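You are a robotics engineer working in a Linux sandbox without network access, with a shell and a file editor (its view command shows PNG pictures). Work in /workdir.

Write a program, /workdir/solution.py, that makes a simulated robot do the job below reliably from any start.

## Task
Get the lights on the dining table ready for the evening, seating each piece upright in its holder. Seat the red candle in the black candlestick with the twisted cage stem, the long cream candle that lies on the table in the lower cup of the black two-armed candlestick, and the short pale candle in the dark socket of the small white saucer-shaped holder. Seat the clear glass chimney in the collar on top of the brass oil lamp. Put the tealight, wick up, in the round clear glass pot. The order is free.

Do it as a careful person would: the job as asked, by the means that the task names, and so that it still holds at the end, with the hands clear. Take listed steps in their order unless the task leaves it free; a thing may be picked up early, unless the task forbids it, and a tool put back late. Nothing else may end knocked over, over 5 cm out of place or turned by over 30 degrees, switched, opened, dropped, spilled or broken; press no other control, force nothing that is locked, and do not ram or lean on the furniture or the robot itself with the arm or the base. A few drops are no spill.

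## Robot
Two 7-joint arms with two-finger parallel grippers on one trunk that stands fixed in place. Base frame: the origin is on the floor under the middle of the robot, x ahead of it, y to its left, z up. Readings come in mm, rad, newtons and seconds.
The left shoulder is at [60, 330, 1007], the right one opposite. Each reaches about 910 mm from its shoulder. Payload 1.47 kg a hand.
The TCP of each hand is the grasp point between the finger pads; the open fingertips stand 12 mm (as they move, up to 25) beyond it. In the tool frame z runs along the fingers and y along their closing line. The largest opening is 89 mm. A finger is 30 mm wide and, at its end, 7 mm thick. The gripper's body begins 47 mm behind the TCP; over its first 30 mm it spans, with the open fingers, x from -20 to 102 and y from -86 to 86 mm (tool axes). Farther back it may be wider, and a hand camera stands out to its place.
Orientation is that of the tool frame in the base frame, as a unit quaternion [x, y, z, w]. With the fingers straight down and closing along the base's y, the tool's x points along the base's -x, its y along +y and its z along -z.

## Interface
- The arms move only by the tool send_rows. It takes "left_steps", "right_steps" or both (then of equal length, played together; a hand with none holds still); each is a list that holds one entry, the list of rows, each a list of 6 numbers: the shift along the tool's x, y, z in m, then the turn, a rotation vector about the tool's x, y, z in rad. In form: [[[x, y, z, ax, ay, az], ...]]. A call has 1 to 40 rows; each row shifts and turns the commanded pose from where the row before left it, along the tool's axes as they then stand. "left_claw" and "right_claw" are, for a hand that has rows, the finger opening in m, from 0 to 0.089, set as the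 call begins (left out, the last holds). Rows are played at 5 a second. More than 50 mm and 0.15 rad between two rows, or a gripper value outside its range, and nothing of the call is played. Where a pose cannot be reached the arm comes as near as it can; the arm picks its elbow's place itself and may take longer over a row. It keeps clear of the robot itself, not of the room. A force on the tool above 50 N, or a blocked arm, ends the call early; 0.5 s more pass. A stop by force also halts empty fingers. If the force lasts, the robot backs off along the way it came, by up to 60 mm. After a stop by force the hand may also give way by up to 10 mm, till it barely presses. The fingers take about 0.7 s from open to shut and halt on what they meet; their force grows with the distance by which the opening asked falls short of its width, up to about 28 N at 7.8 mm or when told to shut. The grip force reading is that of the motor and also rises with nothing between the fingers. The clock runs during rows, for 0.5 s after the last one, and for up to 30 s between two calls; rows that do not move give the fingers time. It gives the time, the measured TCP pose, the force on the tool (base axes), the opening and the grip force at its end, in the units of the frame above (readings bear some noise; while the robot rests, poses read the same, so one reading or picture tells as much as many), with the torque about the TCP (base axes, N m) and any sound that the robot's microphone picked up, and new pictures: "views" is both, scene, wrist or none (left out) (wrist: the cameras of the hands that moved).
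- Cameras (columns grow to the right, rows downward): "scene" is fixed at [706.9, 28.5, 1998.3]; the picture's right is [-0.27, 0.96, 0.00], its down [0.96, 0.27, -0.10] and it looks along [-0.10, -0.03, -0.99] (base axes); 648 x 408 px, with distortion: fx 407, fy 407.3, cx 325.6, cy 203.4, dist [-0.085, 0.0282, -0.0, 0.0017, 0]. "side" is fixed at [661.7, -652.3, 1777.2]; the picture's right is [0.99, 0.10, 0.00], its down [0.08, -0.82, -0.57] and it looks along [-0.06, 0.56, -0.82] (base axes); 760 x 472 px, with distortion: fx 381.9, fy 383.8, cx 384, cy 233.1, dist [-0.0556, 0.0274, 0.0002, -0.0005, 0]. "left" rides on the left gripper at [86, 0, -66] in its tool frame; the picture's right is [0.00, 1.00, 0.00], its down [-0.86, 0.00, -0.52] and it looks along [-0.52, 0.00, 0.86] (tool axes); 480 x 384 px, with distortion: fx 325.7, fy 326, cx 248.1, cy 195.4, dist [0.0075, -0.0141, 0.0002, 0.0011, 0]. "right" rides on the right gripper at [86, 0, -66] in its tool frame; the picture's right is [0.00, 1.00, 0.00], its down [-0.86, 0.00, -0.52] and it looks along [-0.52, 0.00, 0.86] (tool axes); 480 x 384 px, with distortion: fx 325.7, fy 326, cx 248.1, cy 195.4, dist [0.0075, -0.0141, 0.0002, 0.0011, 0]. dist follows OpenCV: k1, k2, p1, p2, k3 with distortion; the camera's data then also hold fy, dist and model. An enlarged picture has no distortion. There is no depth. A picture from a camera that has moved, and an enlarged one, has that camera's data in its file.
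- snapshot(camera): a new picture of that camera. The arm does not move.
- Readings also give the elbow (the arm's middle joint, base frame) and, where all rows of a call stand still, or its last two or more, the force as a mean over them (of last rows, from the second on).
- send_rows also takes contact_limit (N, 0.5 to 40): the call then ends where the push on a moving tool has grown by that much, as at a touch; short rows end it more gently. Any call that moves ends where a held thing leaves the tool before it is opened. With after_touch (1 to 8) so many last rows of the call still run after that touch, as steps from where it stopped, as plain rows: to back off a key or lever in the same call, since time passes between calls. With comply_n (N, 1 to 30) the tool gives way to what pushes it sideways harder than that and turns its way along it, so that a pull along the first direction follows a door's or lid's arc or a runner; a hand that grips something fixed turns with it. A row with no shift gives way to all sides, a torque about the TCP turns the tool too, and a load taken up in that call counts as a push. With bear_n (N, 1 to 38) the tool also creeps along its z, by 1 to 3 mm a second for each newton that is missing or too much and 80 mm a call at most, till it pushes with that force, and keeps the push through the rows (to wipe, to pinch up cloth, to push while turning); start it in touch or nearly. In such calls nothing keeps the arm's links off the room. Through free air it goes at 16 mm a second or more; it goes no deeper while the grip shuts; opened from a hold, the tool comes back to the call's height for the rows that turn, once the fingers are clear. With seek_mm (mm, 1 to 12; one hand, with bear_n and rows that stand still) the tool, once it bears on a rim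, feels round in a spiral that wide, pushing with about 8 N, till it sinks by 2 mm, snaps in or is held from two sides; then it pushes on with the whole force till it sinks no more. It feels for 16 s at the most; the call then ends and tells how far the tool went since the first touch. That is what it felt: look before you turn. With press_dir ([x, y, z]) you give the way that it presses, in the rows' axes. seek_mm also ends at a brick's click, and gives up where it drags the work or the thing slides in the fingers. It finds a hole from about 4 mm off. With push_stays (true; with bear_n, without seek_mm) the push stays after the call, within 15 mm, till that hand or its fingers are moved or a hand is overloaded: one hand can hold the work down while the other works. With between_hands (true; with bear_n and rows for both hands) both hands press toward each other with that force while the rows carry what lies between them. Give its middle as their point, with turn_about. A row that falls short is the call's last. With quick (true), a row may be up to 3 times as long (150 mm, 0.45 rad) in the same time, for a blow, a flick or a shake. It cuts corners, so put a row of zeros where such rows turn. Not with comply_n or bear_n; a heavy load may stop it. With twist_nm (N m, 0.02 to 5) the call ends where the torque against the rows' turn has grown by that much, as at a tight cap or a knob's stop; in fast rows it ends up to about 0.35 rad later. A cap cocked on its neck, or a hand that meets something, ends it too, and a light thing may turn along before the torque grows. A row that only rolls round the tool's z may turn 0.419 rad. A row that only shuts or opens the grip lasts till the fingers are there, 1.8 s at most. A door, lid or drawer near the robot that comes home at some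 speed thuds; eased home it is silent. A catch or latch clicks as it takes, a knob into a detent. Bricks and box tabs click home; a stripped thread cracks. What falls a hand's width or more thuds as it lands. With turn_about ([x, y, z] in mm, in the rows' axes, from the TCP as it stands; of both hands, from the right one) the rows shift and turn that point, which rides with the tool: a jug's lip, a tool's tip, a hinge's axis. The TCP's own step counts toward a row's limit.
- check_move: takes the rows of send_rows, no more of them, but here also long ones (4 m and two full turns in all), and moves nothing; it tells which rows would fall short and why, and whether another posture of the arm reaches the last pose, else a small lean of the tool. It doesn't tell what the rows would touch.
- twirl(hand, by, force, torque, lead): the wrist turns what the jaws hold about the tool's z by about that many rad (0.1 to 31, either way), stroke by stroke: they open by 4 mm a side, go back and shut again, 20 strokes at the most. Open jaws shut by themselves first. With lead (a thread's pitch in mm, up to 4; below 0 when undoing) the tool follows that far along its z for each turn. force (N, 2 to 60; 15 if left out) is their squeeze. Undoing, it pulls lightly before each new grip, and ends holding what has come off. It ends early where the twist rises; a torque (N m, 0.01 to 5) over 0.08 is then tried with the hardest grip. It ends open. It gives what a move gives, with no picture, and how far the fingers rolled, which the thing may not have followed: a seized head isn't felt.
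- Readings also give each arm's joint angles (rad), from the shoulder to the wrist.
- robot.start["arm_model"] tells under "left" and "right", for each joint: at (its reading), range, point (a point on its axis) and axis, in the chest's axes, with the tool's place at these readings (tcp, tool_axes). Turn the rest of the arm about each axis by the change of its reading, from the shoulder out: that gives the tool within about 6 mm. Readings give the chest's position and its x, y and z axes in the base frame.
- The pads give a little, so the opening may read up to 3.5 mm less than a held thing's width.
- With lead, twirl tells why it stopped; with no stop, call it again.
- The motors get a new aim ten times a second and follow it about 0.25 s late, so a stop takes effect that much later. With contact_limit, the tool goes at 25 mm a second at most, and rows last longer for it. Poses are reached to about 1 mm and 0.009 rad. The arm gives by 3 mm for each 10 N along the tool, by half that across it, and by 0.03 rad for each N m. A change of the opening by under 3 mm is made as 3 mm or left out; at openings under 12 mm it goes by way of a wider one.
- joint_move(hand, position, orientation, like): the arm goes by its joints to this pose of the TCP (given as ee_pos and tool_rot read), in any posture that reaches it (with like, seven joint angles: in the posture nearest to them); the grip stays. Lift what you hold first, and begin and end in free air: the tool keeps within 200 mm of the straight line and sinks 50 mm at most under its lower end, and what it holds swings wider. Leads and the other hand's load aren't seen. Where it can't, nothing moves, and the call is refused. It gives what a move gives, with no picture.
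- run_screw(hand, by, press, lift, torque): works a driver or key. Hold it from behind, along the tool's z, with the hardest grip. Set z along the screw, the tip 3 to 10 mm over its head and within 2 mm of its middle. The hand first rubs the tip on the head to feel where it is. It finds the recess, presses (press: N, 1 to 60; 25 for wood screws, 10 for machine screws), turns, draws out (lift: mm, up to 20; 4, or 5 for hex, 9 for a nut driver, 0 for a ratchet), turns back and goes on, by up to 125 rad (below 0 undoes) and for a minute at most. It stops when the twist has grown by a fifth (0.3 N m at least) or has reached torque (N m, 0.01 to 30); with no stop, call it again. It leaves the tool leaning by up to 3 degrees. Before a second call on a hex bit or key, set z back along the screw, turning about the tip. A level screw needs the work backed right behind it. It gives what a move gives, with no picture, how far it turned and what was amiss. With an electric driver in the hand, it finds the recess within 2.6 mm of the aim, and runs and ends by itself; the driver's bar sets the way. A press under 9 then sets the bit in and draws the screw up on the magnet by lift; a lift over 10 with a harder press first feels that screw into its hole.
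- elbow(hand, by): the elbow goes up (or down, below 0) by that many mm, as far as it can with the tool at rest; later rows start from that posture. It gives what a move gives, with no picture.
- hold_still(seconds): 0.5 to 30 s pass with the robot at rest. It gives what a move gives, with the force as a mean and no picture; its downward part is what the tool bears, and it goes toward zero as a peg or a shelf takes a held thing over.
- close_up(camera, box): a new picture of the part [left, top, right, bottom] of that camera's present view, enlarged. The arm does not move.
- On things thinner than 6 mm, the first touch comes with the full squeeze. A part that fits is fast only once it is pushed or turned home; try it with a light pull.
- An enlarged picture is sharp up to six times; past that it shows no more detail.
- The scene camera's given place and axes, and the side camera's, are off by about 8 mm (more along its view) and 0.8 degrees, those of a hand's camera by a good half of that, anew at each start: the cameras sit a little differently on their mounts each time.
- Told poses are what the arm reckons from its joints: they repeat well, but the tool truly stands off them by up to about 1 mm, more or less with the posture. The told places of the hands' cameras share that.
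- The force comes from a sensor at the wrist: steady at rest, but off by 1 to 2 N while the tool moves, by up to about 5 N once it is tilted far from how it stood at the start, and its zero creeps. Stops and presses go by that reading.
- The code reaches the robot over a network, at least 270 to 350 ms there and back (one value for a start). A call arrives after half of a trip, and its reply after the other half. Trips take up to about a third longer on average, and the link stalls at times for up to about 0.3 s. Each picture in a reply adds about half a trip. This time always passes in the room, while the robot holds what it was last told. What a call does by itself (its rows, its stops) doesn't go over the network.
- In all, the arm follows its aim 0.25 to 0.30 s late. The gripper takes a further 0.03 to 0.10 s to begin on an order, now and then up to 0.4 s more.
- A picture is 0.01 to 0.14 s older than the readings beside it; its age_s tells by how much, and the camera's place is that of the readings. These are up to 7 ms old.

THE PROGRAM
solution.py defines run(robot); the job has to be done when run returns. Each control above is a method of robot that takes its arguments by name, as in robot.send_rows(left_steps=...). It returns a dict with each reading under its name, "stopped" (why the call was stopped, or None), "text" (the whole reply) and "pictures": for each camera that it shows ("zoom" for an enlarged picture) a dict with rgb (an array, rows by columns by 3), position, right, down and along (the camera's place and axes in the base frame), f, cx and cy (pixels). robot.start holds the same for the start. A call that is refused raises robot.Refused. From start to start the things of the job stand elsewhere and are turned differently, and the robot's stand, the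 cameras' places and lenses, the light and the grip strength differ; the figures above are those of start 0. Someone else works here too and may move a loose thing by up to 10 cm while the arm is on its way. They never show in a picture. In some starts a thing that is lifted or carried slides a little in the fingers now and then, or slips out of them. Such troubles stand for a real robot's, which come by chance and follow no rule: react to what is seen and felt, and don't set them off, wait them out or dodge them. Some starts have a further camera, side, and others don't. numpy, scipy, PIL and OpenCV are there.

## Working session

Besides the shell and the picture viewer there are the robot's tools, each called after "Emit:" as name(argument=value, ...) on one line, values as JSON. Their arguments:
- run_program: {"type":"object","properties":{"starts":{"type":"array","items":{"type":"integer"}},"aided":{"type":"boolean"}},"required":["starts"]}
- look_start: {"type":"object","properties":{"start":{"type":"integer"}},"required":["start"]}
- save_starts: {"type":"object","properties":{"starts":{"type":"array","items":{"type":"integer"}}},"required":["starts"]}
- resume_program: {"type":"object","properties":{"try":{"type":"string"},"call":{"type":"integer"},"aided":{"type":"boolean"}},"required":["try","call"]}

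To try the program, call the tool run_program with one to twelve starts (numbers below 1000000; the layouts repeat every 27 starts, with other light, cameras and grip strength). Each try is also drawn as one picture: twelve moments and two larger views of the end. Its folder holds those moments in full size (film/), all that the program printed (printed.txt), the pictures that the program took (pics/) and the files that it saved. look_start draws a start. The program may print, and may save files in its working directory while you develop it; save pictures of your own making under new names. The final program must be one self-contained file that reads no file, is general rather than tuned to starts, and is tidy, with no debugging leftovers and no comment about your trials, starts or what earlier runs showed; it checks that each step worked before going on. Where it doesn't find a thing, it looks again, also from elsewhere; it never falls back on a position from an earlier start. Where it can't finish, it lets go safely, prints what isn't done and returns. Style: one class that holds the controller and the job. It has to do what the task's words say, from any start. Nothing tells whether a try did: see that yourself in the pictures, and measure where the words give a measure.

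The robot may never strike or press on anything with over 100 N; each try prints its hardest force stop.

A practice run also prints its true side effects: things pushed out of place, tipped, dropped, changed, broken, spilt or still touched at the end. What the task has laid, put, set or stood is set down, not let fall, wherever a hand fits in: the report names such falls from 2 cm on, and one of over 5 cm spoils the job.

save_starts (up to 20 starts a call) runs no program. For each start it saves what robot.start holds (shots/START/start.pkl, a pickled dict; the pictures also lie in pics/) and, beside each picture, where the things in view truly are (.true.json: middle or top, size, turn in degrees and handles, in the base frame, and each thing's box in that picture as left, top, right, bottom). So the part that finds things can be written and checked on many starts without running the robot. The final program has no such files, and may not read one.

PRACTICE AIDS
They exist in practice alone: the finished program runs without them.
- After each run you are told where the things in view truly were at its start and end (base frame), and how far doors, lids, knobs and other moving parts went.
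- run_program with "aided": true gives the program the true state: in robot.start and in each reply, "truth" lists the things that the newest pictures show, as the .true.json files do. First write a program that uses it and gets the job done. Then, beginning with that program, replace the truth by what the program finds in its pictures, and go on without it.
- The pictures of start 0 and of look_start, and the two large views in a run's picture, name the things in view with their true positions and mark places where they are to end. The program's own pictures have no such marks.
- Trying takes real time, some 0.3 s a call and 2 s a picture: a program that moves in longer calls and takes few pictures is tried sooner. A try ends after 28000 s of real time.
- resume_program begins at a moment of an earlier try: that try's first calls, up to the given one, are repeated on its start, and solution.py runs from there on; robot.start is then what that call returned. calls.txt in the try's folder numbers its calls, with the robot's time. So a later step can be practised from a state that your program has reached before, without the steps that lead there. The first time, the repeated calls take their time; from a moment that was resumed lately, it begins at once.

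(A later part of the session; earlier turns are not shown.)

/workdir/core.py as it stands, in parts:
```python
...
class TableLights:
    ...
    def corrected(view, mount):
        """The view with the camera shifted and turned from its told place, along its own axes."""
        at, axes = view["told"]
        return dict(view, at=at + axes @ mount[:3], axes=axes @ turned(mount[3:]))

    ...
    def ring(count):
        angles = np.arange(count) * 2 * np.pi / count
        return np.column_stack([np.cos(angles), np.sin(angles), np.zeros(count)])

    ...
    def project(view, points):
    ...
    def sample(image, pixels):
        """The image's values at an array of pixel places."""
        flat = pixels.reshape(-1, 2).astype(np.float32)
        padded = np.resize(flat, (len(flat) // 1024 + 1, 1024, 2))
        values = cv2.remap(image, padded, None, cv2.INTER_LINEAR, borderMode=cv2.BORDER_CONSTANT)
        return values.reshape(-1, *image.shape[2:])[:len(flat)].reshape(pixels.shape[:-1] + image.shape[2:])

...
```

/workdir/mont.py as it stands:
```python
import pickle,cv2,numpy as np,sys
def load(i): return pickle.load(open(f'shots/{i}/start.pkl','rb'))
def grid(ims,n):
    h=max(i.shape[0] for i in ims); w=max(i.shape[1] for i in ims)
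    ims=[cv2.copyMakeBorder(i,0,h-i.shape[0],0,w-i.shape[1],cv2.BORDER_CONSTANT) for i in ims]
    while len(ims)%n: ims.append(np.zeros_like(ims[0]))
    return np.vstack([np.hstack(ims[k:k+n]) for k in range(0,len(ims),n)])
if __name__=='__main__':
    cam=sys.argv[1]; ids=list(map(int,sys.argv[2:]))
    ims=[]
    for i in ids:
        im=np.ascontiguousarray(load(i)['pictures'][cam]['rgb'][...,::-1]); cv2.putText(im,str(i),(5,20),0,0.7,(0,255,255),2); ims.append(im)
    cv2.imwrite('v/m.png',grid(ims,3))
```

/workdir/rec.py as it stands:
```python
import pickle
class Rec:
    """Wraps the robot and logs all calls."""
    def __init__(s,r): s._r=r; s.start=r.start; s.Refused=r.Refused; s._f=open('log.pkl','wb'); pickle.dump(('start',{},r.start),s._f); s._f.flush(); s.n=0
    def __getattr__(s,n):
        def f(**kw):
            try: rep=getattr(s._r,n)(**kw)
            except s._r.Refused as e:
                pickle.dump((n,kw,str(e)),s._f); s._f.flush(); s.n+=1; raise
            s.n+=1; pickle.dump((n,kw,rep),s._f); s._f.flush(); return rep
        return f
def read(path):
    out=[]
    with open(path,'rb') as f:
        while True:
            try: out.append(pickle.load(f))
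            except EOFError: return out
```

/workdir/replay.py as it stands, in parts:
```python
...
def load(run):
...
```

Emit:
run_program(starts=[42,28,31,34,37,40,43,46,49,52,53,51], aided=true)

```text
start 42: the program ran to its end; ended at 582 s after 323 calls; force stops 0; side effects: none; picture: runs/020_start42/film.png
truly, at the start (base frame, mm): spare candle middle [580.0, -120.0, 770.0], turned 180.0 degrees; twisted candlestick socket top [860.0, 200.0, 995.0], turned 180.0 degrees; spare candle middle [660.0, -200.0, 770.0], turned 180.0 degrees; twin candlestick low socket top [834.0, 18.0, 1006.0], turned 180.0 degrees; candle middle [590.0, 245.0, 770.0], turned 180.0 degrees; chamberstick socket top [710.0, 140.0, 772.0], turned 120.0 degrees; lamp chimney middle [588.0, 71.0, 845.0], turned -171.0 degrees; lamp gallery top [740.0, -100.0, 900.0], turned 180.0 degrees; tealight middle [646.0, -440.0, 767.0], turned 7.0 degrees; glass pot top [947.0, -209.0, 768.0], turned -5.0 degrees
truly, at the end (base frame, mm): spare candle middle [860.0, 201.0, 1095.0], turned 59.0 degrees; twisted candlestick socket top [860.0, 200.0, 995.0], turned 180.0 degrees; spare candle middle [834.0, 17.0, 1106.0], turned 62.0 degrees; twin candlestick low socket top [834.0, 18.0, 1006.0], turned 180.0 degrees; candle middle [711.0, 138.0, 837.0], turned 25.0 degrees; chamberstick socket top [710.0, 140.0, 772.0], turned 120.0 degrees; lamp chimney middle [740.0, -98.0, 985.0], turned 142.0 degrees; lamp gallery top [740.0, -100.0, 900.0], turned 180.0 degrees; tealight middle [934.0, -211.0, 775.0], turned 154.0 degrees; glass pot top [947.0, -209.0, 768.0], turned -5.0 degrees
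truly, parts that move: lamp wick wheel turns from 0 (shut) to 90 (open) degrees: 0 at the start, 0 to 0 on the way, 0 at the end
Setback: the tealight is no longer where it was
Setback: the tealight slipped out of the fingers
All five pieces are seated.

start 28: the program ran to its end; ended at 432 s after 217 calls; force stops 0; side effects: none; picture: runs/020_start28/film.png
truly, at the start (base frame, mm): spare candle middle [580.0, 30.0, 770.0], turned 180.0 degrees; twisted candlestick socket top [860.0, 350.0, 995.0], turned 180.0 degrees; spare candle middle [660.0, -50.0, 770.0], turned 180.0 degrees; twin candlestick low socket top [834.0, 168.0, 1006.0], turned 180.0 degrees; candle middle [590.0, 395.0, 770.0], turned 180.0 degrees; chamberstick socket top [710.0, 290.0, 772.0], turned 120.0 degrees; lamp chimney middle [586.0, 191.0, 845.0], turned 98.0 degrees; lamp gallery top [740.0, 50.0, 900.0], turned 180.0 degrees; tealight middle [574.0, -297.0, 767.0], turned 124.0 degrees; glass pot top [871.0, -251.0, 768.0], turned 97.0 degrees
truly, at the end (base frame, mm): spare candle middle [859.0, 350.0, 1095.0], turned 82.0 degrees; twisted candlestick socket top [860.0, 350.0, 995.0], turned 180.0 degrees; spare candle middle [833.0, 168.0, 1106.0], turned 62.0 degrees; twin candlestick low socket top [834.0, 168.0, 1006.0], turned 180.0 degrees; candle middle [709.0, 291.0, 837.0], turned 40.0 degrees; chamberstick socket top [710.0, 290.0, 772.0], turned 120.0 degrees; lamp chimney middle [741.0, 51.0, 985.0], turned 149.0 degrees; lamp gallery top [740.0, 50.0, 900.0], turned 180.0 degrees; tealight middle [881.0, -246.0, 775.0], turned 73.0 degrees; glass pot top [870.0, -251.0, 768.0], turned 97.0 degrees
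truly, parts that move: lamp wick wheel turns from 0 (shut) to 90 (open) degrees: 0 at the start, 0 to 0 on the way, 0 at the end
All five pieces are seated.

start 31: the program ran to its end; ended at 510 s after 264 calls; force stops 0; side effects: none; picture: runs/020_start31/film.png
truly, at the start (base frame, mm): spare candle middle [580.0, -20.0, 770.0], turned 180.0 degrees; twisted candlestick socket top [860.0, 300.0, 995.0], turned 180.0 degrees; spare candle middle [660.0, -100.0, 770.0], turned 180.0 degrees; twin candlestick low socket top [834.0, 118.0, 1006.0], turned 180.0 degrees; candle middle [590.0, 345.0, 770.0], turned 180.0 degrees; chamberstick socket top [710.0, 240.0, 772.0], turned 120.0 degrees; lamp chimney middle [643.0, 62.0, 845.0], turned 90.0 degrees; lamp gallery top [740.0, 0.0, 900.0], turned 180.0 degrees; tealight middle [809.0, -423.0, 767.0], turned 21.0 degrees; glass pot top [818.0, -257.0, 768.0], turned -10.0 degrees
truly, at the end (base frame, mm): spare candle middle [860.0, 300.0, 1095.0], turned 72.0 degrees; twisted candlestick socket top [860.0, 300.0, 995.0], turned 180.0 degrees; spare candle middle [834.0, 118.0, 1106.0], turned 49.0 degrees; twin candlestick low socket top [834.0, 118.0, 1006.0], turned 180.0 degrees; candle middle [709.0, 240.0, 837.0], turned -99.0 degrees; chamberstick socket top [710.0, 240.0, 772.0], turned 120.0 degrees; lamp chimney middle [740.0, 0.0, 985.0], turned 108.0 degrees; lamp gallery top [740.0, 0.0, 900.0], turned 180.0 degrees; tealight middle [828.0, -255.0, 775.0], turned 14.0 degrees; glass pot top [818.0, -258.0, 768.0], turned -10.0 degrees
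truly, parts that move: lamp wick wheel turns from 0 (shut) to 90 (open) degrees: 0 at the start, 0 to 0 on the way, 0 at the end
Setback: the short candle slipped out of the fingers
All five pieces are seated.

start 34: the program ran to its end; ended at 427 s after 219 calls; force stops 0; side effects: none; picture: runs/020_start34/film.png
truly, at the start (base frame, mm): spare candle middle [580.0, -20.0, 770.0], turned -180.0 degrees; twisted candlestick socket top [860.0, 300.0, 995.0], turned -180.0 degrees; spare candle middle [660.0, -100.0, 770.0], turned -180.0 degrees; twin candlestick low socket top [834.0, 118.0, 1006.0], turned 180.0 degrees; candle middle [590.0, 345.0, 770.0], turned -180.0 degrees; chamberstick socket top [710.0, 240.0, 772.0], turned 120.0 degrees; lamp chimney middle [740.0, 109.0, 845.0], turned -112.0 degrees; lamp gallery top [740.0, 0.0, 900.0], turned 180.0 degrees; tealight middle [788.0, -402.0, 767.0], turned 122.0 degrees; glass pot top [895.0, -338.0, 768.0], turned 95.0 degrees
truly, at the end (base frame, mm): spare candle middle [859.0, 299.0, 1095.0], turned 76.0 degrees; twisted candlestick socket top [860.0, 300.0, 995.0], turned -180.0 degrees; spare candle middle [834.0, 118.0, 1106.0], turned 59.0 degrees; twin candlestick low socket top [834.0, 118.0, 1006.0], turned -180.0 degrees; candle middle [710.0, 241.0, 837.0], turned 42.0 degrees; chamberstick socket top [710.0, 240.0, 772.0], turned 120.0 degrees; lamp chimney middle [741.0, -1.0, 985.0], turned -88.0 degrees; lamp gallery top [740.0, 0.0, 900.0], turned -180.0 degrees; tealight middle [912.0, -338.0, 775.0], turned 123.0 degrees; glass pot top [895.0, -338.0, 768.0], turned 95.0 degrees
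truly, parts that move: lamp wick wheel turns from 0 (shut) to 90 (open) degrees: 0 at the start, 0 to 0 on the way, 0 at the end
All five pieces are seated.

start 37: the program ran to its end; ended at 454 s after 229 calls; force stops 0; side effects: none; picture: runs/020_start37/film.png
truly, at the start (base frame, mm): spare candle middle [630.0, 30.0, 770.0], turned 180.0 degrees; twisted candlestick socket top [910.0, 350.0, 995.0], turned 180.0 degrees; spare candle middle [710.0, -50.0, 770.0], turned 180.0 degrees; twin candlestick low socket top [884.0, 167.0, 1006.0], turned 180.0 degrees; candle middle [640.0, 395.0, 770.0], turned 180.0 degrees; chamberstick socket top [760.0, 290.0, 772.0], turned 120.0 degrees; lamp chimney middle [790.0, 163.0, 845.0], turned -112.0 degrees; lamp gallery top [790.0, 50.0, 900.0], turned 180.0 degrees; tealight middle [793.0, -136.0, 767.0], turned 41.0 degrees; glass pot top [887.0, -296.0, 768.0], turned 92.0 degrees
truly, at the end (base frame, mm): spare candle middle [909.0, 350.0, 1095.0], turned 79.0 degrees; twisted candlestick socket top [910.0, 350.0, 995.0], turned 180.0 degrees; spare candle middle [885.0, 167.0, 1106.0], turned 64.0 degrees; twin candlestick low socket top [884.0, 167.0, 1006.0], turned 180.0 degrees; candle middle [761.0, 289.0, 837.0], turned 42.0 degrees; chamberstick socket top [760.0, 290.0, 772.0], turned 120.0 degrees; lamp chimney middle [792.0, 49.0, 985.0], turned -94.0 degrees; lamp gallery top [790.0, 50.0, 900.0], turned 180.0 degrees; tealight middle [897.0, -285.0, 775.0], turned 31.0 degrees; glass pot top [887.0, -296.0, 768.0], turned 92.0 degrees
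truly, parts that move: lamp wick wheel turns from 0 (shut) to 90 (open) degrees: 0 at the start, 0 to 0 on the way, 0 at the end
All five pieces are seated.

start 40: the program ran to its end; ended at 449 s after 217 calls; force stops 0; side effects: none; picture: runs/020_start40/film.png
truly, at the start (base frame, mm): spare candle middle [580.0, -70.0, 770.0], turned 180.0 degrees; twisted candlestick socket top [860.0, 250.0, 995.0], turned 180.0 degrees; spare candle middle [660.0, -150.0, 770.0], turned 180.0 degrees; twin candlestick low socket top [834.0, 68.0, 1006.0], turned 180.0 degrees; candle middle [590.0, 295.0, 770.0], turned 180.0 degrees; chamberstick socket top [710.0, 190.0, 772.0], turned 120.0 degrees; lamp chimney middle [544.0, 87.0, 845.0], turned 76.0 degrees; lamp gallery top [740.0, -50.0, 900.0], turned 180.0 degrees; tealight middle [606.0, -479.0, 767.0], turned -97.0 degrees; glass pot top [871.0, -384.0, 768.0], turned -153.0 degrees
truly, at the end (base frame, mm): spare candle middle [860.0, 250.0, 1095.0], turned 68.0 degrees; twisted candlestick socket top [860.0, 250.0, 995.0], turned 180.0 degrees; spare candle middle [834.0, 67.0, 1106.0], turned 56.0 degrees; twin candlestick low socket top [834.0, 68.0, 1006.0], turned 180.0 degrees; candle middle [710.0, 191.0, 837.0], turned 31.0 degrees; chamberstick socket top [710.0, 190.0, 772.0], turned 120.0 degrees; lamp chimney middle [741.0, -50.0, 985.0], turned 31.0 degrees; lamp gallery top [740.0, -50.0, 900.0], turned 180.0 degrees; tealight middle [876.0, -384.0, 775.0], turned -35.0 degrees; glass pot top [870.0, -385.0, 768.0], turned -152.0 degrees
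truly, parts that move: lamp wick wheel turns from 0 (shut) to 90 (open) degrees: 0 at the start, 0 to 0 on the way, 0 at the end
All five pieces are seated.

start 43: the program ran to its end; ended at 426 s after 219 calls; force stops 0; side effects: none; picture: runs/020_start43/film.png
truly, at the start (base frame, mm): spare candle middle [580.0, -20.0, 770.0], turned 180.0 degrees; twisted candlestick socket top [860.0, 300.0, 995.0], turned 180.0 degrees; spare candle middle [660.0, -100.0, 770.0], turned 180.0 degrees; twin candlestick low socket top [834.0, 118.0, 1006.0], turned 180.0 degrees; candle middle [590.0, 345.0, 770.0], turned 180.0 degrees; chamberstick socket top [710.0, 240.0, 772.0], turned 120.0 degrees; lamp chimney middle [657.0, 99.0, 845.0], turned -10.0 degrees; lamp gallery top [740.0, 0.0, 900.0], turned 180.0 degrees; tealight middle [693.0, -382.0, 767.0], turned 24.0 degrees; glass pot top [811.0, -148.0, 768.0], turned 108.0 degrees
truly, at the end (base frame, mm): spare candle middle [859.0, 299.0, 1095.0], turned 72.0 degrees; twisted candlestick socket top [860.0, 300.0, 995.0], turned 180.0 degrees; spare candle middle [834.0, 118.0, 1106.0], turned 58.0 degrees; twin candlestick low socket top [834.0, 118.0, 1006.0], turned 180.0 degrees; candle middle [710.0, 239.0, 837.0], turned 34.0 degrees; chamberstick socket top [710.0, 240.0, 772.0], turned 120.0 degrees; lamp chimney middle [741.0, -1.0, 985.0], turned 15.0 degrees; lamp gallery top [740.0, 0.0, 900.0], turned 180.0 degrees; tealight middle [819.0, -146.0, 775.0], turned 38.0 degrees; glass pot top [811.0, -148.0, 768.0], turned 108.0 degrees
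truly, parts that move: lamp wick wheel turns from 0 (shut) to 90 (open) degrees: 0 at the start, 0 to 0 on the way, 0 at the end
All five pieces are seated.

start 46: the program ran to its end; ended at 451 s after 228 calls; force stops 0; side effects: none; picture: runs/020_start46/film.png
truly, at the start (base frame, mm): spare candle middle [580.0, -20.0, 770.0], turned 180.0 degrees; twisted candlestick socket top [860.0, 300.0, 995.0], turned 180.0 degrees; spare candle middle [660.0, -100.0, 770.0], turned 180.0 degrees; twin candlestick low socket top [834.0, 118.0, 1006.0], turned 180.0 degrees; candle middle [590.0, 345.0, 770.0], turned 180.0 degrees; chamberstick socket top [710.0, 240.0, 772.0], turned 120.0 degrees; lamp chimney middle [657.0, 104.0, 845.0], turned -143.0 degrees; lamp gallery top [740.0, 0.0, 900.0], turned 180.0 degrees; tealight middle [618.0, -451.0, 767.0], turned 27.0 degrees; glass pot top [820.0, -251.0, 768.0], turned 98.0 degrees
truly, at the end (base frame, mm): spare candle middle [860.0, 301.0, 1095.0], turned 72.0 degrees; twisted candlestick socket top [860.0, 300.0, 995.0], turned 180.0 degrees; spare candle middle [833.0, 117.0, 1106.0], turned 65.0 degrees; twin candlestick low socket top [834.0, 118.0, 1006.0], turned 180.0 degrees; candle middle [710.0, 241.0, 837.0], turned 34.0 degrees; chamberstick socket top [710.0, 240.0, 772.0], turned 120.0 degrees; lamp chimney middle [740.0, 0.0, 985.0], turned -121.0 degrees; lamp gallery top [740.0, 0.0, 900.0], turned 180.0 degrees; tealight middle [828.0, -249.0, 775.0], turned 45.0 degrees; glass pot top [820.0, -251.0, 768.0], turned 98.0 degrees
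truly, parts that move: lamp wick wheel turns from 0 (shut) to 90 (open) degrees: 0 at the start, 0 to 0 on the way, 0 at the end
All five pieces are seated.

start 49: the program ran to its end; ended at 429 s after 219 calls; force stops 0; side effects: none; picture: runs/020_start49/film.png
truly, at the start (base frame, mm): spare candle middle [630.0, 30.0, 770.0], turned -180.0 degrees; twisted candlestick socket top [910.0, 350.0, 995.0], turned -180.0 degrees; spare candle middle [710.0, -50.0, 770.0], turned -180.0 degrees; twin candlestick low socket top [884.0, 168.0, 1006.0], turned 180.0 degrees; candle middle [640.0, 395.0, 770.0], turned -180.0 degrees; chamberstick socket top [760.0, 290.0, 772.0], turned 120.0 degrees; lamp chimney middle [760.0, 168.0, 845.0], turned 170.0 degrees; lamp gallery top [790.0, 50.0, 900.0], turned 180.0 degrees; tealight middle [613.0, -307.0, 767.0], turned 140.0 degrees; glass pot top [911.0, -177.0, 768.0], turned 139.0 degrees
truly, at the end (base frame, mm): spare candle middle [909.0, 350.0, 1095.0], turned 83.0 degrees; twisted candlestick socket top [910.0, 350.0, 995.0], turned 180.0 degrees; spare candle middle [883.0, 169.0, 1106.0], turned 63.0 degrees; twin candlestick low socket top [884.0, 168.0, 1006.0], turned 180.0 degrees; candle middle [760.0, 291.0, 837.0], turned 37.0 degrees; chamberstick socket top [760.0, 290.0, 772.0], turned 120.0 degrees; lamp chimney middle [789.0, 49.0, 985.0], turned -176.0 degrees; lamp gallery top [790.0, 50.0, 900.0], turned 180.0 degrees; tealight middle [916.0, -179.0, 775.0], turned -165.0 degrees; glass pot top [911.0, -177.0, 768.0], turned 138.0 degrees
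truly, parts that move: lamp wick wheel turns from 0 (shut) to 90 (open) degrees: 0 at the start, 0 to 0 on the way, 0 at the end
All five pieces are seated.

start 52: the program ran to its end; ended at 435 s after 220 calls; force stops 0; side effects: none; picture: runs/020_start52/film.png
truly, at the start (base frame, mm): spare candle middle [630.0, 30.0, 770.0], turned 180.0 degrees; twisted candlestick socket top [910.0, 350.0, 995.0], turned 180.0 degrees; spare candle middle [710.0, -50.0, 770.0], turned 180.0 degrees; twin candlestick low socket top [884.0, 167.0, 1006.0], turned 180.0 degrees; candle middle [640.0, 395.0, 770.0], turned 180.0 degrees; chamberstick socket top [760.0, 290.0, 772.0], turned 120.0 degrees; lamp chimney middle [604.0, 190.0, 845.0], turned -67.0 degrees; lamp gallery top [790.0, 50.0, 900.0], turned 180.0 degrees; tealight middle [760.0, -100.0, 767.0], turned 137.0 degrees; glass pot top [910.0, -293.0, 768.0], turned -125.0 degrees
truly, at the end (base frame, mm): spare candle middle [910.0, 349.0, 1095.0], turned 79.0 degrees; twisted candlestick socket top [910.0, 350.0, 995.0], turned 180.0 degrees; spare candle middle [884.0, 167.0, 1106.0], turned 63.0 degrees; twin candlestick low socket top [884.0, 167.0, 1006.0], turned 180.0 degrees; candle middle [760.0, 290.0, 837.0], turned 44.0 degrees; chamberstick socket top [760.0, 290.0, 772.0], turned 120.0 degrees; lamp chimney middle [789.0, 49.0, 985.0], turned -28.0 degrees; lamp gallery top [790.0, 50.0, 900.0], turned 180.0 degrees; tealight middle [921.0, -292.0, 775.0], turned 127.0 degrees; glass pot top [910.0, -294.0, 768.0], turned -125.0 degrees
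truly, parts that move: lamp wick wheel turns from 0 (shut) to 90 (open) degrees: 0 at the start, 0 to 0 on the way, 0 at the end
All five pieces are seated.

start 53: the program ran to its end; ended at 437 s after 227 calls; force stops 0; side effects: none; picture: runs/020_start53/film.png
truly, at the start (base frame, mm): spare candle middle [580.0, -70.0, 770.0], turned 180.0 degrees; twisted candlestick socket top [860.0, 250.0, 995.0], turned 180.0 degrees; spare candle middle [660.0, -150.0, 770.0], turned 180.0 degrees; twin candlestick low socket top [834.0, 68.0, 1006.0], turned 180.0 degrees; candle middle [590.0, 295.0, 770.0], turned 180.0 degrees; chamberstick socket top [710.0, 190.0, 772.0], turned 120.0 degrees; lamp chimney middle [723.0, 68.0, 845.0], turned 28.0 degrees; lamp gallery top [740.0, -50.0, 900.0], turned 180.0 degrees; tealight middle [768.0, -398.0, 767.0], turned 80.0 degrees; glass pot top [658.0, -358.0, 768.0], turned 15.0 degrees
truly, at the end (base frame, mm): spare candle middle [860.0, 250.0, 1095.0], turned 63.0 degrees; twisted candlestick socket top [860.0, 250.0, 995.0], turned 180.0 degrees; spare candle middle [833.0, 68.0, 1106.0], turned 48.0 degrees; twin candlestick low socket top [834.0, 68.0, 1006.0], turned 180.0 degrees; candle middle [711.0, 190.0, 837.0], turned 28.0 degrees; chamberstick socket top [710.0, 190.0, 772.0], turned 120.0 degrees; lamp chimney middle [741.0, -52.0, 985.0], turned 36.0 degrees; lamp gallery top [740.0, -50.0, 900.0], turned 180.0 degrees; tealight middle [665.0, -353.0, 775.0], turned 100.0 degrees; glass pot top [657.0, -356.0, 768.0], turned 15.0 degrees
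truly, parts that move: lamp wick wheel turns from 0 (shut) to 90 (open) degrees: 0 at the start, 0 to 0 on the way, 0 at the end
All five pieces are seated.

start 51: the program ran to its end; ended at 1847 s after 1086 calls; force stops 0; side effects: tealight tipped; picture: runs/020_start51/film.png
truly, at the start (base frame, mm): spare candle middle [580.0, 30.0, 770.0], turned 180.0 degrees; twisted candlestick socket top [860.0, 350.0, 995.0], turned 180.0 degrees; spare candle middle [660.0, -50.0, 770.0], turned 180.0 degrees; twin candlestick low socket top [834.0, 168.0, 1006.0], turned 180.0 degrees; candle middle [590.0, 395.0, 770.0], turned 180.0 degrees; chamberstick socket top [710.0, 290.0, 772.0], turned 120.0 degrees; lamp chimney middle [584.0, 245.0, 845.0], turned -102.0 degrees; lamp gallery top [740.0, 50.0, 900.0], turned 180.0 degrees; tealight middle [581.0, -232.0, 767.0], turned 88.0 degrees; glass pot top [861.0, -228.0, 768.0], turned -154.0 degrees
truly, at the end (base frame, mm): spare candle middle [861.0, 349.0, 1095.0], turned 82.0 degrees; twisted candlestick socket top [860.0, 350.0, 995.0], turned 180.0 degrees; spare candle middle [834.0, 168.0, 1106.0], turned 72.0 degrees; twin candlestick low socket top [834.0, 168.0, 1006.0], turned 180.0 degrees; candle middle [711.0, 289.0, 837.0], turned 33.0 degrees; chamberstick socket top [710.0, 290.0, 772.0], turned 120.0 degrees; lamp chimney middle [741.0, 49.0, 985.0], turned -76.0 degrees; lamp gallery top [740.0, 50.0, 900.0], turned 180.0 degrees; tealight middle [688.0, -235.0, 767.0], turned -80.0 degrees; glass pot top [861.0, -228.0, 768.0], turned -154.0 degrees
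truly, parts that move: lamp wick wheel turns from 0 (shut) to 90 (open) degrees: 0 at the start, 0 to 0 on the way, 0 at the end
Setback: the tealight slipped out of the fingers
Setback: not found: tealight
Setback: not found: tealight
Setback: not found: tealight
Setback: not found: tealight
Setback: not found: tealight
Setback: not found: tealight
Setback: not found: tealight
Setback: not found: tealight
Setback: not found: tealight
Setback: not found: tealight
Setback: not found: tealight
Not seated: tealight
```

```bash
cd /workdir && grep -A14 'direct tealight' runs/020_start51/dev.txt | head -20 | cut -c1-170; echo; grep -A40 'direct tealight' runs/020_start42/dev.txt | head -40 | cut -c1-170; echo; grep -A14 'take short' runs/020_start31/dev.txt | head -30 | cut -c1-170; for s in 37 46 53; do echo $s; grep -E 'TRUTH|lay|relay' runs/020_start$s/dev.txt | cut -c1-150; done
```

```text
[193 387s] direct tealight (np.float64(2.32), 'right')
[193 387s] take tealight right 60.0 5 90.0 [ 0.08  0.48 -0.08  1.98  0.79  0.85 -2.14]
[198 393s]  relocate tealight False [1. 3.] (array([-0.1,  0.6,  1. ]), 0)
[200 397s]  relocate tealight False [0.97 1.  ] (array([-0.7,  1. ,  1. ]), 0)
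[204 407s]  took True 36.3
[205 409s]   stopped joint_move stopped (right hand): the held thing left the tool; the commanded pose is n
[205 409s] !! tealight the tealight slipped out of the fingers
[286 544s] looked 760.5 518.0 missing {'tealight'}
[286 544s] !! tealight not found: tealight
[366 674s] looked 760.5 518.0 missing {'tealight'}
[366 674s] !! tealight not found: tealight
[446 803s] looked 760.5 518.0 missing {'tealight'}
[446 803s] !! tealight not found: tealight
[526 932s] looked 760.5 518.0 missing {'tealight'}
[526 932s] !! tealight not found: tealight

[191 365s] direct tealight (np.float64(7.86), 'right')
[191 365s] take tealight right 44.0 7 -15.0 [-0.13  0.58  0.01  2.33  0.2  -0.57 -0.07]
[197 374s]  relocate tealight False [1.   1.59] (array([ 2. , -1.3,  0.2]), 0)
[198 378s]   TRUTH moved tealight [ 646. -440.  767.] [ 567. -502.  767.] 0 5.0
[201 378s] !! tealight the tealight is no longer where it was
[231 429s] looked 759.7 516.0 missing set()
[233 429s] direct tealight (np.float64(7.81), 'right')
[233 429s] take tealight right 44.0 7 -90.0 [-0.07  0.53  0.04  1.99 -1.1   0.96  2.35]
[238 437s]  relocate tealight False [0.96 1.  ] (array([1.1, 0.9, 0.2]), 0)
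[240 442s]  relocate tealight False [0.99 1.  ] (array([1. , 0.7, 0.2]), 0)
[244 450s]   stopped send_rows stopped in row 6 (right hand): the held thing left the tool; the commanded 
[244 450s] !! tealight the tealight slipped out of the fingers
[273 495s] looked 759.7 516.0 missing set()
[275 495s] direct tealight (np.float64(7.8), 'right')
[275 495s] take tealight right 44.0 7 -90.0 [-0.03  0.57  0.05  1.92 -1.06  1.01  2.34]
[280 503s]  relocate tealight False [0.99 1.  ] (array([ 0.6, -0.5,  0.2]), 0)
[282 507s]  relocate tealight False [1. 1.] (array([ 1.4, -1.1,  0.2]), 0)
[286 516s]  took True 35.9
[286 516s] lay down right
[288 524s]   stopped send_rows stopped in row 17 (right hand): the force on the tool changed by as much as
[295 534s] direct tealight (np.float64(7.81), 'right')
[295 534s] take tealight right 44.0 7 -75.0 [ 0.09  0.58  0.1   1.91 -1.14  0.98  2.31]
[300 541s]  relocate tealight False [0.99 1.12] (array([ 1.5, -1.4,  0.2]), 0)
[302 545s]  relocate tealight False [1. 1.] (array([ 1.7, -1.5,  0.2]), 0)
[306 554s]  took True 35.9
[311 558s]  relocate pot False [0.7  1.83] (array([ 2.2,  0.4, -0.3]), 0)
[313 564s]  relocate pot False [0.57 0.43] (array([ 2.1,  0. , -0.3]), 0)
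[315 569s]   stopped send_rows stopped in row 14 (right hand): the force on the tool changed by as much as
[315 569s]  lower 49.7 [0.4, -1.0, 0.5]
[317 572s]   TRUTH moved tealight [ 934. -211.  827.] [ 934. -211.  775.] 0 154.0
[321 575s]  in_holder tealight True 1.0 1.1 [-12.97  -1.99  -1.88] [ 0.01 -0.  ] (array([ 934., -211.,  775.]), 0, 154.0)

[66 143s] take short candle left 35.0 75 0.0 [-0.41  0.59  0.14  1.82  0.61  1.01 -2.25]
[71 152s]  relocate short candle False [1.   2.11] (array([ 0.2, -0.5, -0.2]), 90)
[73 156s]  relocate short candle False [1. 1.] (array([-0.1, -0.6, -0.2]), 90)
[77 165s]  took True 22.1
[78 168s]   stopped joint_move stopped (left hand): the held thing left the tool; the commanded pose is no
[78 168s] !! short candle the short candle slipped out of the fingers
[107 216s] looked 758.8 516.0 missing set()
[109 216s] direct short candle (np.float64(3.24), 'left')
[109 216s] take short candle left 20.0 75 0.0 [-0.05  0.43 -0.2   2.07  0.72  0.63 -1.75]
[114 232s]  relocate short candle False [1.   1.59] (array([ 0.4, -0.2, -0.2]), 90)
[116 237s]  relocate short candle False [1. 1.] (array([ 0.5, -0.4, -0.2]), 90)
[120 247s]  took True 22.1
[125 252s]  relocate saucer False [0.98 2.06] (array([ 0.9,  1.2, -1.2]), 0)
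[130 265s]  measure True [0.96 0.93 0.67 0.83] 0.85 [-0.49 -0.7  -0.01] [-0.4  -0.82  1.6 ] | off [ 0.27  1.05 51.81] err [-0.   0.  -0.8] 1 [0.5 0.4 0.4]
[133 268s]  measure True [0.96 0.96 0.86 0.78] 0.96 [ 0.1  -0.07  0.  ] [-0.22 -0.29 -0.51] | off [ 0.44 -0.15 33.08] err [-0.2  0.3 -0. ] 1 [ 0.3  0.1 -0.1]
[135 277s]   stopped send_rows stopped in row 26 (left hand): the force on the tool changed by as much as 
[135 277s]  lower 0.0 [-2.1, 1.1, -1.5]
[140 283s]  in_holder short candle True 0.98 1.8 [-0.95  0.83 -2.06] [ 0. -0.] (array([709., 240., 837.]), 0, -99.0)
[145 291s] direct red candle (np.float64(1.33), 'left')
[145 291s] take red candle left 35.0 75 0.0 [ 0.35  0.66  0.17  1.77  0.85  0.6  -1.79]
[150 297s]  relocate red candle False [0.99 1.62] (array([-0.5,  1.3, -0.2]), 90)
[152 302s]  relocate red candle False [1.   0.69] (array([-0.3,  1.1, -0.2]), 90)
[156 311s]  took True 22.1
37
[72 162s]   TRUTH moved short candle [640. 395. 770.] [627. 304. 770.] 90 179.0
[148 302s] relay (np.float64(2.14), 'right')
[159 324s] lay down right
[224 446s]   TRUTH moved tealight [ 898. -295.  812.] [ 897. -285.  775.] 0 31.0
46
[146 293s] relay (np.float64(1.78), 'right')
[157 314s] lay down right
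[223 443s]   TRUTH moved tealight [ 828. -249.  799.] [ 828. -249.  775.] 0 45.0
53
[134 269s] relay (np.float64(2.13), 'right')
[145 290s] lay down right
[196 382s]   TRUTH moved tealight [ 768. -398.  767.] [ 833. -453.  767.] 0 77.0
[222 429s]   TRUTH moved tealight [ 664. -358.  799.] [ 665. -353.  775.] 0 100.0
```

```bash
cd /workdir && cat showlog.py replay.py rp.py; python3 - <<'E'
from rec import read
L=read('runs/020_start51/log.pkl')
for i in range(215,262):
    n,kw,r=L[i]
    t=[(x.get('centre'),x.get('tilt'),x.get('yaw')) for x in (r.get('truth') or []) if x['name']=='tealight'] if isinstance(r,dict) else r
    print(i,n,kw.get('camera',''),round(r['t'],1),r['right_ee_pos'],r['right_finger_gap'],(r['stopped'] or '')[:200],t)
E
```

```text
import cv2,numpy as np,sys,glob
from mont import grid
from rec import read
def rundir(a): return sorted(glob.glob('runs/*'))[-1] if a=='-' else glob.glob('runs/'+a+'*')[0]
if __name__=='__main__':
  L=read(rundir(sys.argv[1])+'/log.pkl'); ims=[]
  if len(sys.argv)==2: print([(i,k.get('camera')) for i,(n,k,r) in enumerate(L) if i and isinstance(r,dict) and r.get('pictures')]); sys.exit()
  for i in sys.argv[4:]:
    p=list(L[int(i)][2]['pictures'].values())[0]; im=p['rgb'][...,::-1]
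    if p['down'][2]>0.2: im=im[::-1,::-1]
    im=cv2.resize(np.ascontiguousarray(im),None,fx=float(sys.argv[3]),fy=float(sys.argv[3]),interpolation=cv2.INTER_AREA); cv2.putText(im,i,(5,20),0,0.6,(0,255,255),1); ims.append(im)
  cv2.imwrite('v/m.png',grid(ims,int(sys.argv[2])))
"""Replays a logged try through the current code as long as the calls agree; stops at a call number."""
import sys,pickle,numpy as np,cv2,glob,os
from rec import read
from rp import rundir
class Stop(BaseException): pass
class Replay:
    Refused=ValueError
    def __init__(s,L,upto): s.L=L; s.start=L[0][2]; s.n=0; s.upto=upto
    def __getattr__(s,n):
        def f(**kw):
            if s.n>=s.upto or s.n+1>=len(s.L): raise Stop()
            s.n+=1; m,k,r=s.L[s.n]
            if m!=n: print('diverged at',s.n,m,n); raise Stop()
            if not isinstance(r,dict): raise ValueError(r)
            return r
        return f
KEYS=('things','held','mounts','bias','table','table_edge','seated','setbacks','doubted')
def load(run):
    from off import Fake
    import core
    d=rundir(run); L=read(d+'/log.pkl'); S=dict(read(d+'/states.pkl'))
    def at(i):
        """the job as it was just after call i"""
        j=core.TableLights(Fake(L[0][2]))
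        for n,k,r in L[1:i+1]:
            if isinstance(r,dict): j.state.update(r)
        for k,v in pickle.loads(S[i]).items(): setattr(j,k,v)
        return j
    def view(i):
        j=at(i); v=j.make_view(L[i][1]['camera'],list(L[i][2]['pictures'].values())[0]); v['i']=i
        if v['camera'] in core.HANDS: j.note_bias(v) if hasattr(j,'note_bias') else None
        return v
    return L,at,view
if __name__=='__main__':
    import dev
    d=rundir(sys.argv[1]); L=read(d+'/log.pkl'); os.chdir(d); dev.Dev.dump=lambda *a:None
    try: dev.Dev(Replay(L,int(sys.argv[2]))).run()
    except Stop: pass
import pickle,numpy as np,time,sys,glob,cv2
from rec import read
from core import *
from off import things_from, Fake
from mont import grid
np.set_printoptions(precision=2,suppress=True,linewidth=200)
def rundir(a): return sorted(glob.glob('runs/*'))[-1] if a=='-' else sorted(glob.glob('runs/'+a))[-1]
def views_of(run,upto=None,cls=TableLights):
    L=read(rundir(run)+'/log.pkl'); j=cls(Fake(L[0][2])); views=[]
    for i,(n,k,r) in enumerate(L[1:upto],1):
        if not isinstance(r,dict): continue
        j.state.update(r)
        if n in('snapshot','close_up'):
            v=j.make_view(k['camera'],list(r['pictures'].values())[0]); v['i']=i; views.append(v)
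    return j,views,L
def draw(j,v,things,scale=1.0,col=(0,255,255)):
    im=np.ascontiguousarray(v['rgb'][...,::-1].clip(0,255).astype(np.uint8)); im=cv2.resize(im,None,fx=scale,fy=scale,interpolation=cv2.INTER_CUBIC)
    for n,t in things.items():
        p,a,ok=j.outline(v,j.edges[n],t['foot'][None],t['axis'][None],t.get('way',UP)[None])
        p=p[0][ok[0]]; p=p[(p-v['at'])@v['axes'][:,2]>10]
        for q in j.project(v,p):
            q=((q+.5)*scale-.5).round().astype(int)
            if 0<=q[0]<im.shape[1] and 0<=q[1]<im.shape[0]: cv2.circle(im,tuple(map(int,q)),0 if scale<1.5 else 1,col,-1)
    return im
def calibrated(run):
    j,views,L=views_of(run); j.mounts,j.table,d=pickle.load(open(rundir(run)+'/cal.pkl','rb'))
    views=[j.corrected(v,j.mounts[v['camera']]+(d[k] if k<len(d) else 0)) for k,v in enumerate(views)]
    j.table_edge=j.find_table_edge(views[:12])
    from tab import truth
    T=things_from(list(truth(int(run.split('start')[1]))[1].values()))
    return j,views,L,TTraceback (most recent call last):
  File "<stdin>", line 6, in <module>
KeyError: 't'
```

```bash
cd /workdir && python3 - <<'E'
from rec import read
L=read('runs/020_start51/log.pkl')
for i in range(200,240):
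    n,kw,r=L[i]
    t=[(x.get('centre'),x.get('tilt'),x.get('yaw')) for x in (r.get('truth') or []) if x['name']=='tealight'] if isinstance(r,dict) else r
    print(i,n,kw.get('camera',''),r.get('t'),r.get('right_ee_pos'),r.get('right_finger_gap'),(r['stopped'] or '')[:300],t)
print(L[205][1],L[205][2]['text'])
E
```

```text
200 snapshot right None None None  [([581.0, -232.0, 767.0], 0, 88.0)]
201 send_rows  400.2 [580.2, -236.2, 801.2] 53.5  [([581.0, -232.0, 767.0], 0, 88.0)]
202 send_rows  402.6 [579.5, -234.0, 791.7] 53.5  [([581.0, -232.0, 767.0], 0, 88.0)]
203 send_rows  404.5 [579.8, -234.2, 791.6] 36.3  [([580.0, -232.0, 768.0], 0, 88.0)]
204 send_rows  406.6 [579.5, -234.0, 837.5] 36.3  [([579.0, -232.0, 813.0], 0, 88.0)]
205 joint_move  408.8 [682.6, -249.1, 888.9] 0.0 stopped (right hand): the held thing left the tool; the commanded pose is now the measured one [([688.0, -235.0, 767.0], 180, -80.0)]
206 joint_move  411.9 [341.1, -372.5, 1415.5] 0.0  [([688.0, -235.0, 767.0], 180, -80.0)]
207 send_rows  414.6 [341.0, -372.6, 1415.5] 0.0  [([688.0, -235.0, 767.0], 180, -80.0)]
208 joint_move  417.4 [341.1, -372.4, 1415.5] 0.0  [([688.0, -235.0, 767.0], 180, -80.0)]
209 snapshot left None None None  [([688.0, -235.0, 767.0], 180, -80.0)]
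210 joint_move  420.6 [341.1, -372.3, 1415.5] 0.0  [([688.0, -235.0, 767.0], 180, -80.0)]
211 snapshot left None None None  [([688.0, -235.0, 767.0], 180, -80.0)]
212 joint_move  423.2 [341.1, -372.2, 1415.6] 0.0  [([688.0, -235.0, 767.0], 180, -80.0)]
213 snapshot left None None None  [([688.0, -235.0, 767.0], 180, -80.0)]
214 joint_move  426.5 [341.1, -372.3, 1415.6] 0.0  [([688.0, -235.0, 767.0], 180, -80.0)]
215 snapshot left None None None  [([688.0, -235.0, 767.0], 180, -80.0)]
216 joint_move  429.7 [341.1, -372.3, 1415.6] 0.0  [([688.0, -235.0, 767.0], 180, -80.0)]
217 snapshot left None None None  [([688.0, -235.0, 767.0], 180, -80.0)]
218 joint_move  432.4 [341.0, -372.3, 1415.6] 0.0  [([688.0, -235.0, 767.0], 180, -80.0)]
219 joint_move  434.9 [341.0, -372.3, 1415.6] 0.0  [([688.0, -235.0, 767.0], 180, -80.0)]
220 send_rows  437.8 [341.1, -372.3, 1415.5] 88.8  [([688.0, -235.0, 767.0], 180, -80.0)]
221 joint_move  440.9 [566.0, -183.2, 1241.4] 88.8  [([688.0, -235.0, 767.0], 180, -80.0)]
222 snapshot right None None None  [([688.0, -235.0, 767.0], 180, -80.0)]
223 joint_move  444.1 [554.9, -153.1, 1056.7] 88.8  [([688.0, -235.0, 767.0], 180, -80.0)]
224 snapshot right None None None  [([688.0, -235.0, 767.0], 180, -80.0)]
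225 joint_move  446.6 [571.0, -330.1, 1055.4] 88.8  [([688.0, -235.0, 767.0], 180, -80.0)]
226 snapshot right None None None  [([688.0, -235.0, 767.0], 180, -80.0)]
227 joint_move  449.9 [584.9, -311.7, 1055.7] 88.8  [([688.0, -235.0, 767.0], 180, -80.0)]
228 snapshot right None None None  [([688.0, -235.0, 767.0], 180, -80.0)]
229 joint_move  453.3 [469.1, -359.5, 1024.1] 88.8  [([688.0, -235.0, 767.0], 180, -80.0)]
230 snapshot right None None None  [([688.0, -235.0, 767.0], 180, -80.0)]
231 joint_move  456.1 [469.6, -558.4, 1325.5] 88.8  [([688.0, -235.0, 767.0], 180, -80.0)]
232 joint_move  458.5 [340.1, -372.4, 1416.6] 88.8  [([688.0, -235.0, 767.0], 180, -80.0)]
233 close_up scene None None None  [([688.0, -235.0, 767.0], 180, -80.0)]
234 close_up scene None None None  [([688.0, -235.0, 767.0], 180, -80.0)]
235 send_rows  462.2 [340.3, -372.9, 1416.4] 88.8  [([688.0, -235.0, 767.0], 180, -80.0)]
236 joint_move  465.2 [340.7, -372.6, 1415.7] 88.8  [([688.0, -235.0, 767.0], 180, -80.0)]
237 snapshot left None None None  [([688.0, -235.0, 767.0], 180, -80.0)]
238 joint_move  468.3 [340.7, -372.7, 1415.7] 88.8  [([688.0, -235.0, 767.0], 180, -80.0)]
239 snapshot left None None None  [([688.0, -235.0, 767.0], 180, -80.0)]
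{'hand': 'right', 'position': [723.6916767582219, -250.65472807265883, 917.587798246811], 'like': [0.03941535936103206, 0.4952712600052879, 0.04154167695573105, 1.6318072008718973, 0.2717199935022641, 0.6997858060214821, -0.7981562853042363], 'orientation': [0.9237996631980347, 0.33187354374895073, 0.18421965815557548, -0.05017221127032173]} t: 408.8
left_ee_pos: [341.9, 372.7, 1415.7]
left_tool_rot: [0.456, 0.841, 0.175, 0.234]
left_contact_force: [0.2, 0.1, -0.6]
left_wrist_torque: [-0.01, 0.0, 0.02]
left_finger_gap: 38.9
left_gripper_force: 0.0
left_joint angles: [-0.124, -0.548, -0.009, 1.351, -0.012, 1.747, 2.011]
left_elbow: [-46.9, 316.8, 1284.1]
right_ee_pos: [682.6, -249.1, 888.9]
right_tool_rot: [0.866, 0.453, 0.192, -0.089]
right_contact_force: [0.2, 0.5, 0.7]
right_wrist_torque: [-0.06, 0.04, 0.01]
right_finger_gap: 0.0
right_gripper_force: 15.3
right_joint angles: [-0.016, 0.436, 0.075, 1.794, 0.469, 0.682, -1.248]
right_elbow: [230.9, -329.0, 1250.1]
chest position: [-0.1, 0.4, 1007.0]
chest axes: [[1.0, 0.0001, 0.0001], [-0.0001, 1.0, -0.0002], [-0.0001, 0.0002, 1.0]]
stopped (right hand): the held thing left the tool; the commanded pose is now the measured one
```

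```bash
cd /workdir && cat > t21.py <<'E'
from replay import *
from core import *
from mont import grid
def crop(j,v,p,r=32,size=240):
    c=j.project(v,np.array(p,float)); s=np.linalg.norm(j.project(v,np.array(p)+v['axes'][:,0]*r)-c)
    M=np.array([[size/2/s,0,size/2-c[0]*size/2/s],[0,size/2/s,size/2-c[1]*size/2/s]])
    im=cv2.warpAffine(np.ascontiguousarray(v['raw'][...,::-1]),M,(size,size),flags=cv2.INTER_CUBIC); cv2.putText(im,str(v['i']),(5,20),0,0.6,(0,255,255),1); return im
if __name__=='__main__':
  L,at,view=load('020_start51'); ims=[]
  for i,(n,k,r) in enumerate(L[:290]):
    if i and r.get('pictures') and k.get('camera') in('right','scene'):
        if not(i<32 or 195<i<201 or i>205): continue
        v=view(i); v['raw']=list(r['pictures'].values())[0]['rgb']; j=at(i); p=[581,-232,767] if i<205 else [688,-235,767]
        c=j.project(v,np.array(p,float))
        if (c>0).all() and (c<v['raw'].shape[1::-1]).all(): ims.append(crop(j,v,p))
  cv2.imwrite('v/m.png',grid(ims[:24],6))
E
python3 t21.py
```

```text
(no output)
```

View /workdir/v/m.png

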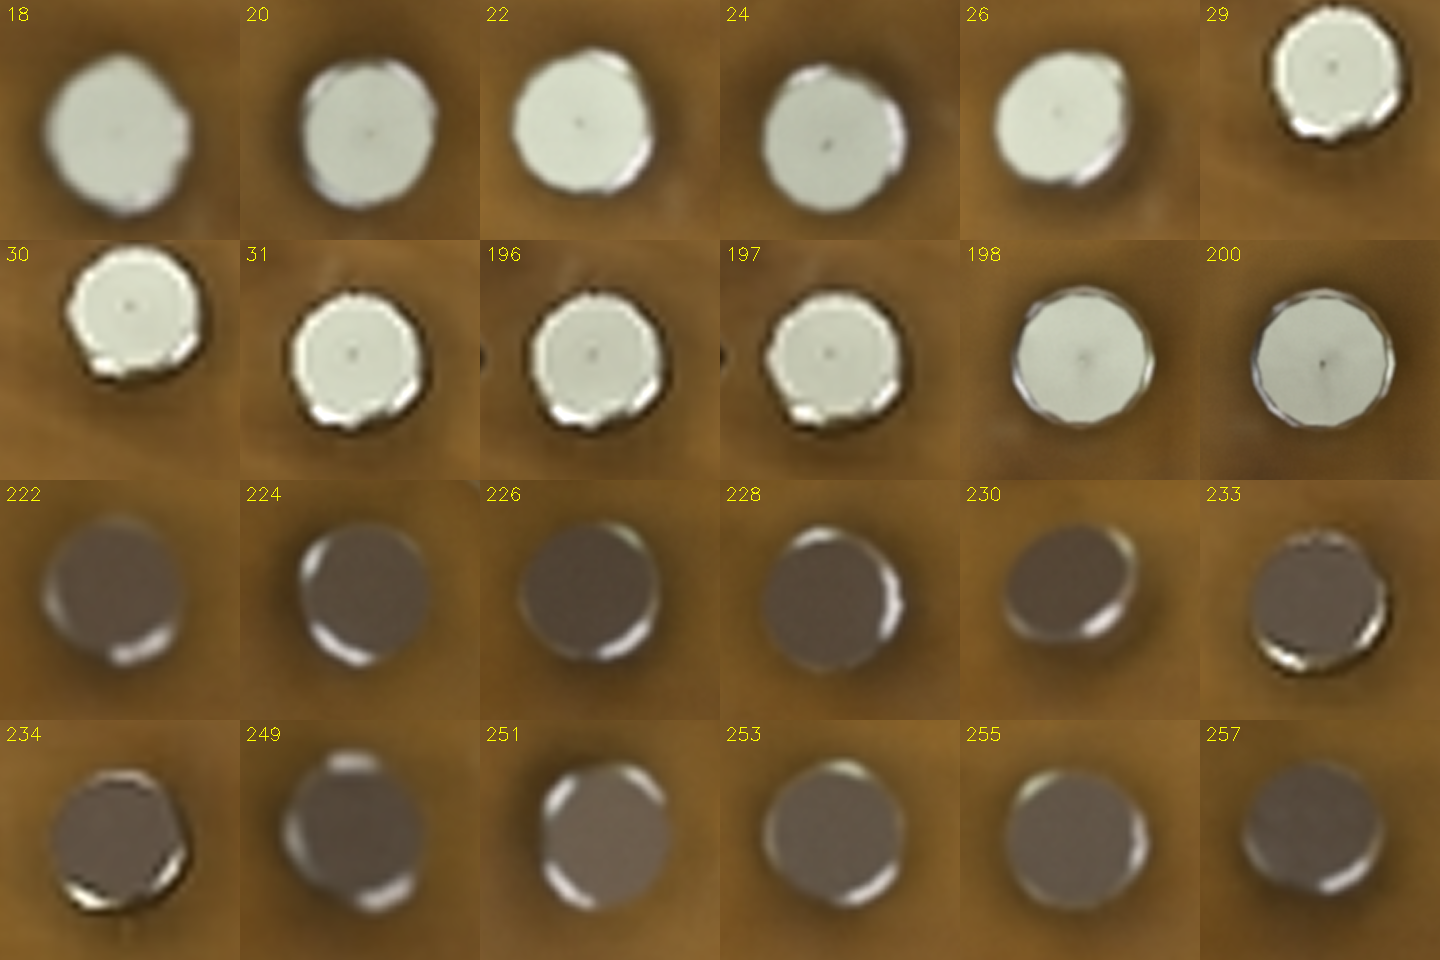

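```bash
cd /workdir && cat > t22.py <<'E'
from replay import *
from core import *
np.set_printoptions(precision=2,suppress=True,linewidth=200)
def steps(run,rng):
  L,at,view=load(run); out=[]
  for i in rng:
    n,k,r=L[i]
    if not(r.get('pictures') and k.get('camera') in('right','scene')): continue
    tr=[x for x in r['truth'] if x['name']=='tealight']
    if not tr: continue
    v=view(i); j=at(max(i,31)); v=j.corrected(v,j.mounts[v['camera']]); c=np.array(tr[0]['centre'])+[0,0,7.5]
    R=j.ring(24); px=[j.project(v,c+R*r) for r in (13,21)]
    if (px[1]<0).any() or (px[1]>v['rgb'].shape[1::-1]).any() or j.sample(v['hidden'].astype(np.float32),px[1]).max()>0: continue
    a,b=[j.sample(v['log'],p) for p in px]; out.append(np.median(a-b,0))
  return np.array(out)
if __name__=='__main__':
  o=steps('020_start51',range(206,290)); print('flipped',o)
  for d in sorted(glob.glob('runs/019*')+glob.glob('runs/020*')):
    o=steps(d[5:],range(1,31)); print(d,len(o),o.min(0),np.median(o,0),o.max(0))
E
python3 t22.py
```

```text
flipped [[-0.07  0.01  0.39]
 [-0.1  -0.    0.43]
 [-0.08  0.04  0.51]
 [-0.1   0.03  0.55]
 [-0.21 -0.11  0.33]
 [-0.07  0.02  0.48]
 [-0.09  0.02  0.46]
 [-0.11 -0.04  0.37]
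 [-0.05  0.07  0.45]
 [-0.02  0.1   0.57]
 [ 0.01  0.15  0.6 ]
 [-0.04  0.08  0.5 ]
 [-0.08  0.01  0.48]
 [-0.09  0.03  0.46]
 [-0.02  0.09  0.49]
 [-0.01  0.06  0.48]
 [-0.14  0.    0.5 ]
 [-0.11  0.03  0.52]
 [-0.21 -0.09  0.39]
 [-0.08  0.01  0.5 ]
 [-0.09  0.03  0.45]]
runs/019_start15 4 [0.63 0.89 1.43] [0.68 1.01 1.66] [0.71 1.04 1.69]
runs/019_start18 5 [0.66 0.91 1.35] [0.76 1.06 1.64] [0.79 1.14 1.76]
runs/019_start19 4 [0.62 0.87 1.44] [0.66 0.98 1.59] [0.67 1.   1.6 ]
runs/019_start20 5 [0.54 0.8  1.24] [0.68 0.98 1.51] [0.76 1.05 1.65]
runs/019_start21 3 [0.7  1.   1.53] [0.7  1.01 1.62] [0.7  1.01 1.63]
runs/019_start22 7 [0.6  0.85 1.23] [0.67 0.96 1.49] [0.75 1.09 1.62]
runs/019_start23 6 [0.63 0.91 1.43] [0.68 0.97 1.53] [0.72 1.01 1.58]
runs/019_start24 6 [0.59 0.85 1.32] [0.66 0.95 1.48] [0.71 1.03 1.56]
runs/019_start25 6 [0.55 0.82 1.31] [0.64 0.93 1.51] [0.78 1.06 1.61]
runs/019_start26 5 [0.65 0.92 1.46] [0.7  1.   1.57] [0.76 1.03 1.66]
runs/020_start28 7 [0.57 0.83 1.33] [0.71 1.   1.54] [0.75 1.07 1.69]
runs/020_start31 6 [0.54 0.78 1.24] [0.58 0.85 1.37] [0.6  0.91 1.52]
runs/020_start34 6 [0.58 0.86 1.37] [0.75 1.   1.43] [0.79 1.09 1.6 ]
runs/020_start37 7 [0.55 0.8  1.2 ] [0.58 0.88 1.45] [0.66 0.94 1.53]
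runs/020_start40 4 [0.6  0.91 1.44] [0.65 0.94 1.5 ] [0.67 0.97 1.55]
runs/020_start42 4 [0.66 0.95 1.56] [0.69 1.   1.59] [0.71 1.02 1.62]
runs/020_start43 5 [0.64 0.87 1.37] [0.73 0.98 1.46] [0.75 1.01 1.5 ]
runs/020_start46 4 [0.61 0.9  1.45] [0.63 0.94 1.55] [0.7  1.02 1.6 ]
runs/020_start49 6 [0.57 0.85 1.23] [0.7  1.01 1.58] [0.8  1.12 1.68]
runs/020_start51 7 [0.62 0.89 1.33] [0.65 0.9  1.42] [0.69 0.96 1.46]
runs/020_start52 6 [0.64 0.91 1.35] [0.69 0.97 1.54] [0.75 1.03 1.56]
runs/020_start53 6 [0.57 0.85 1.32] [0.72 1.01 1.51] [0.75 1.06 1.59]
```

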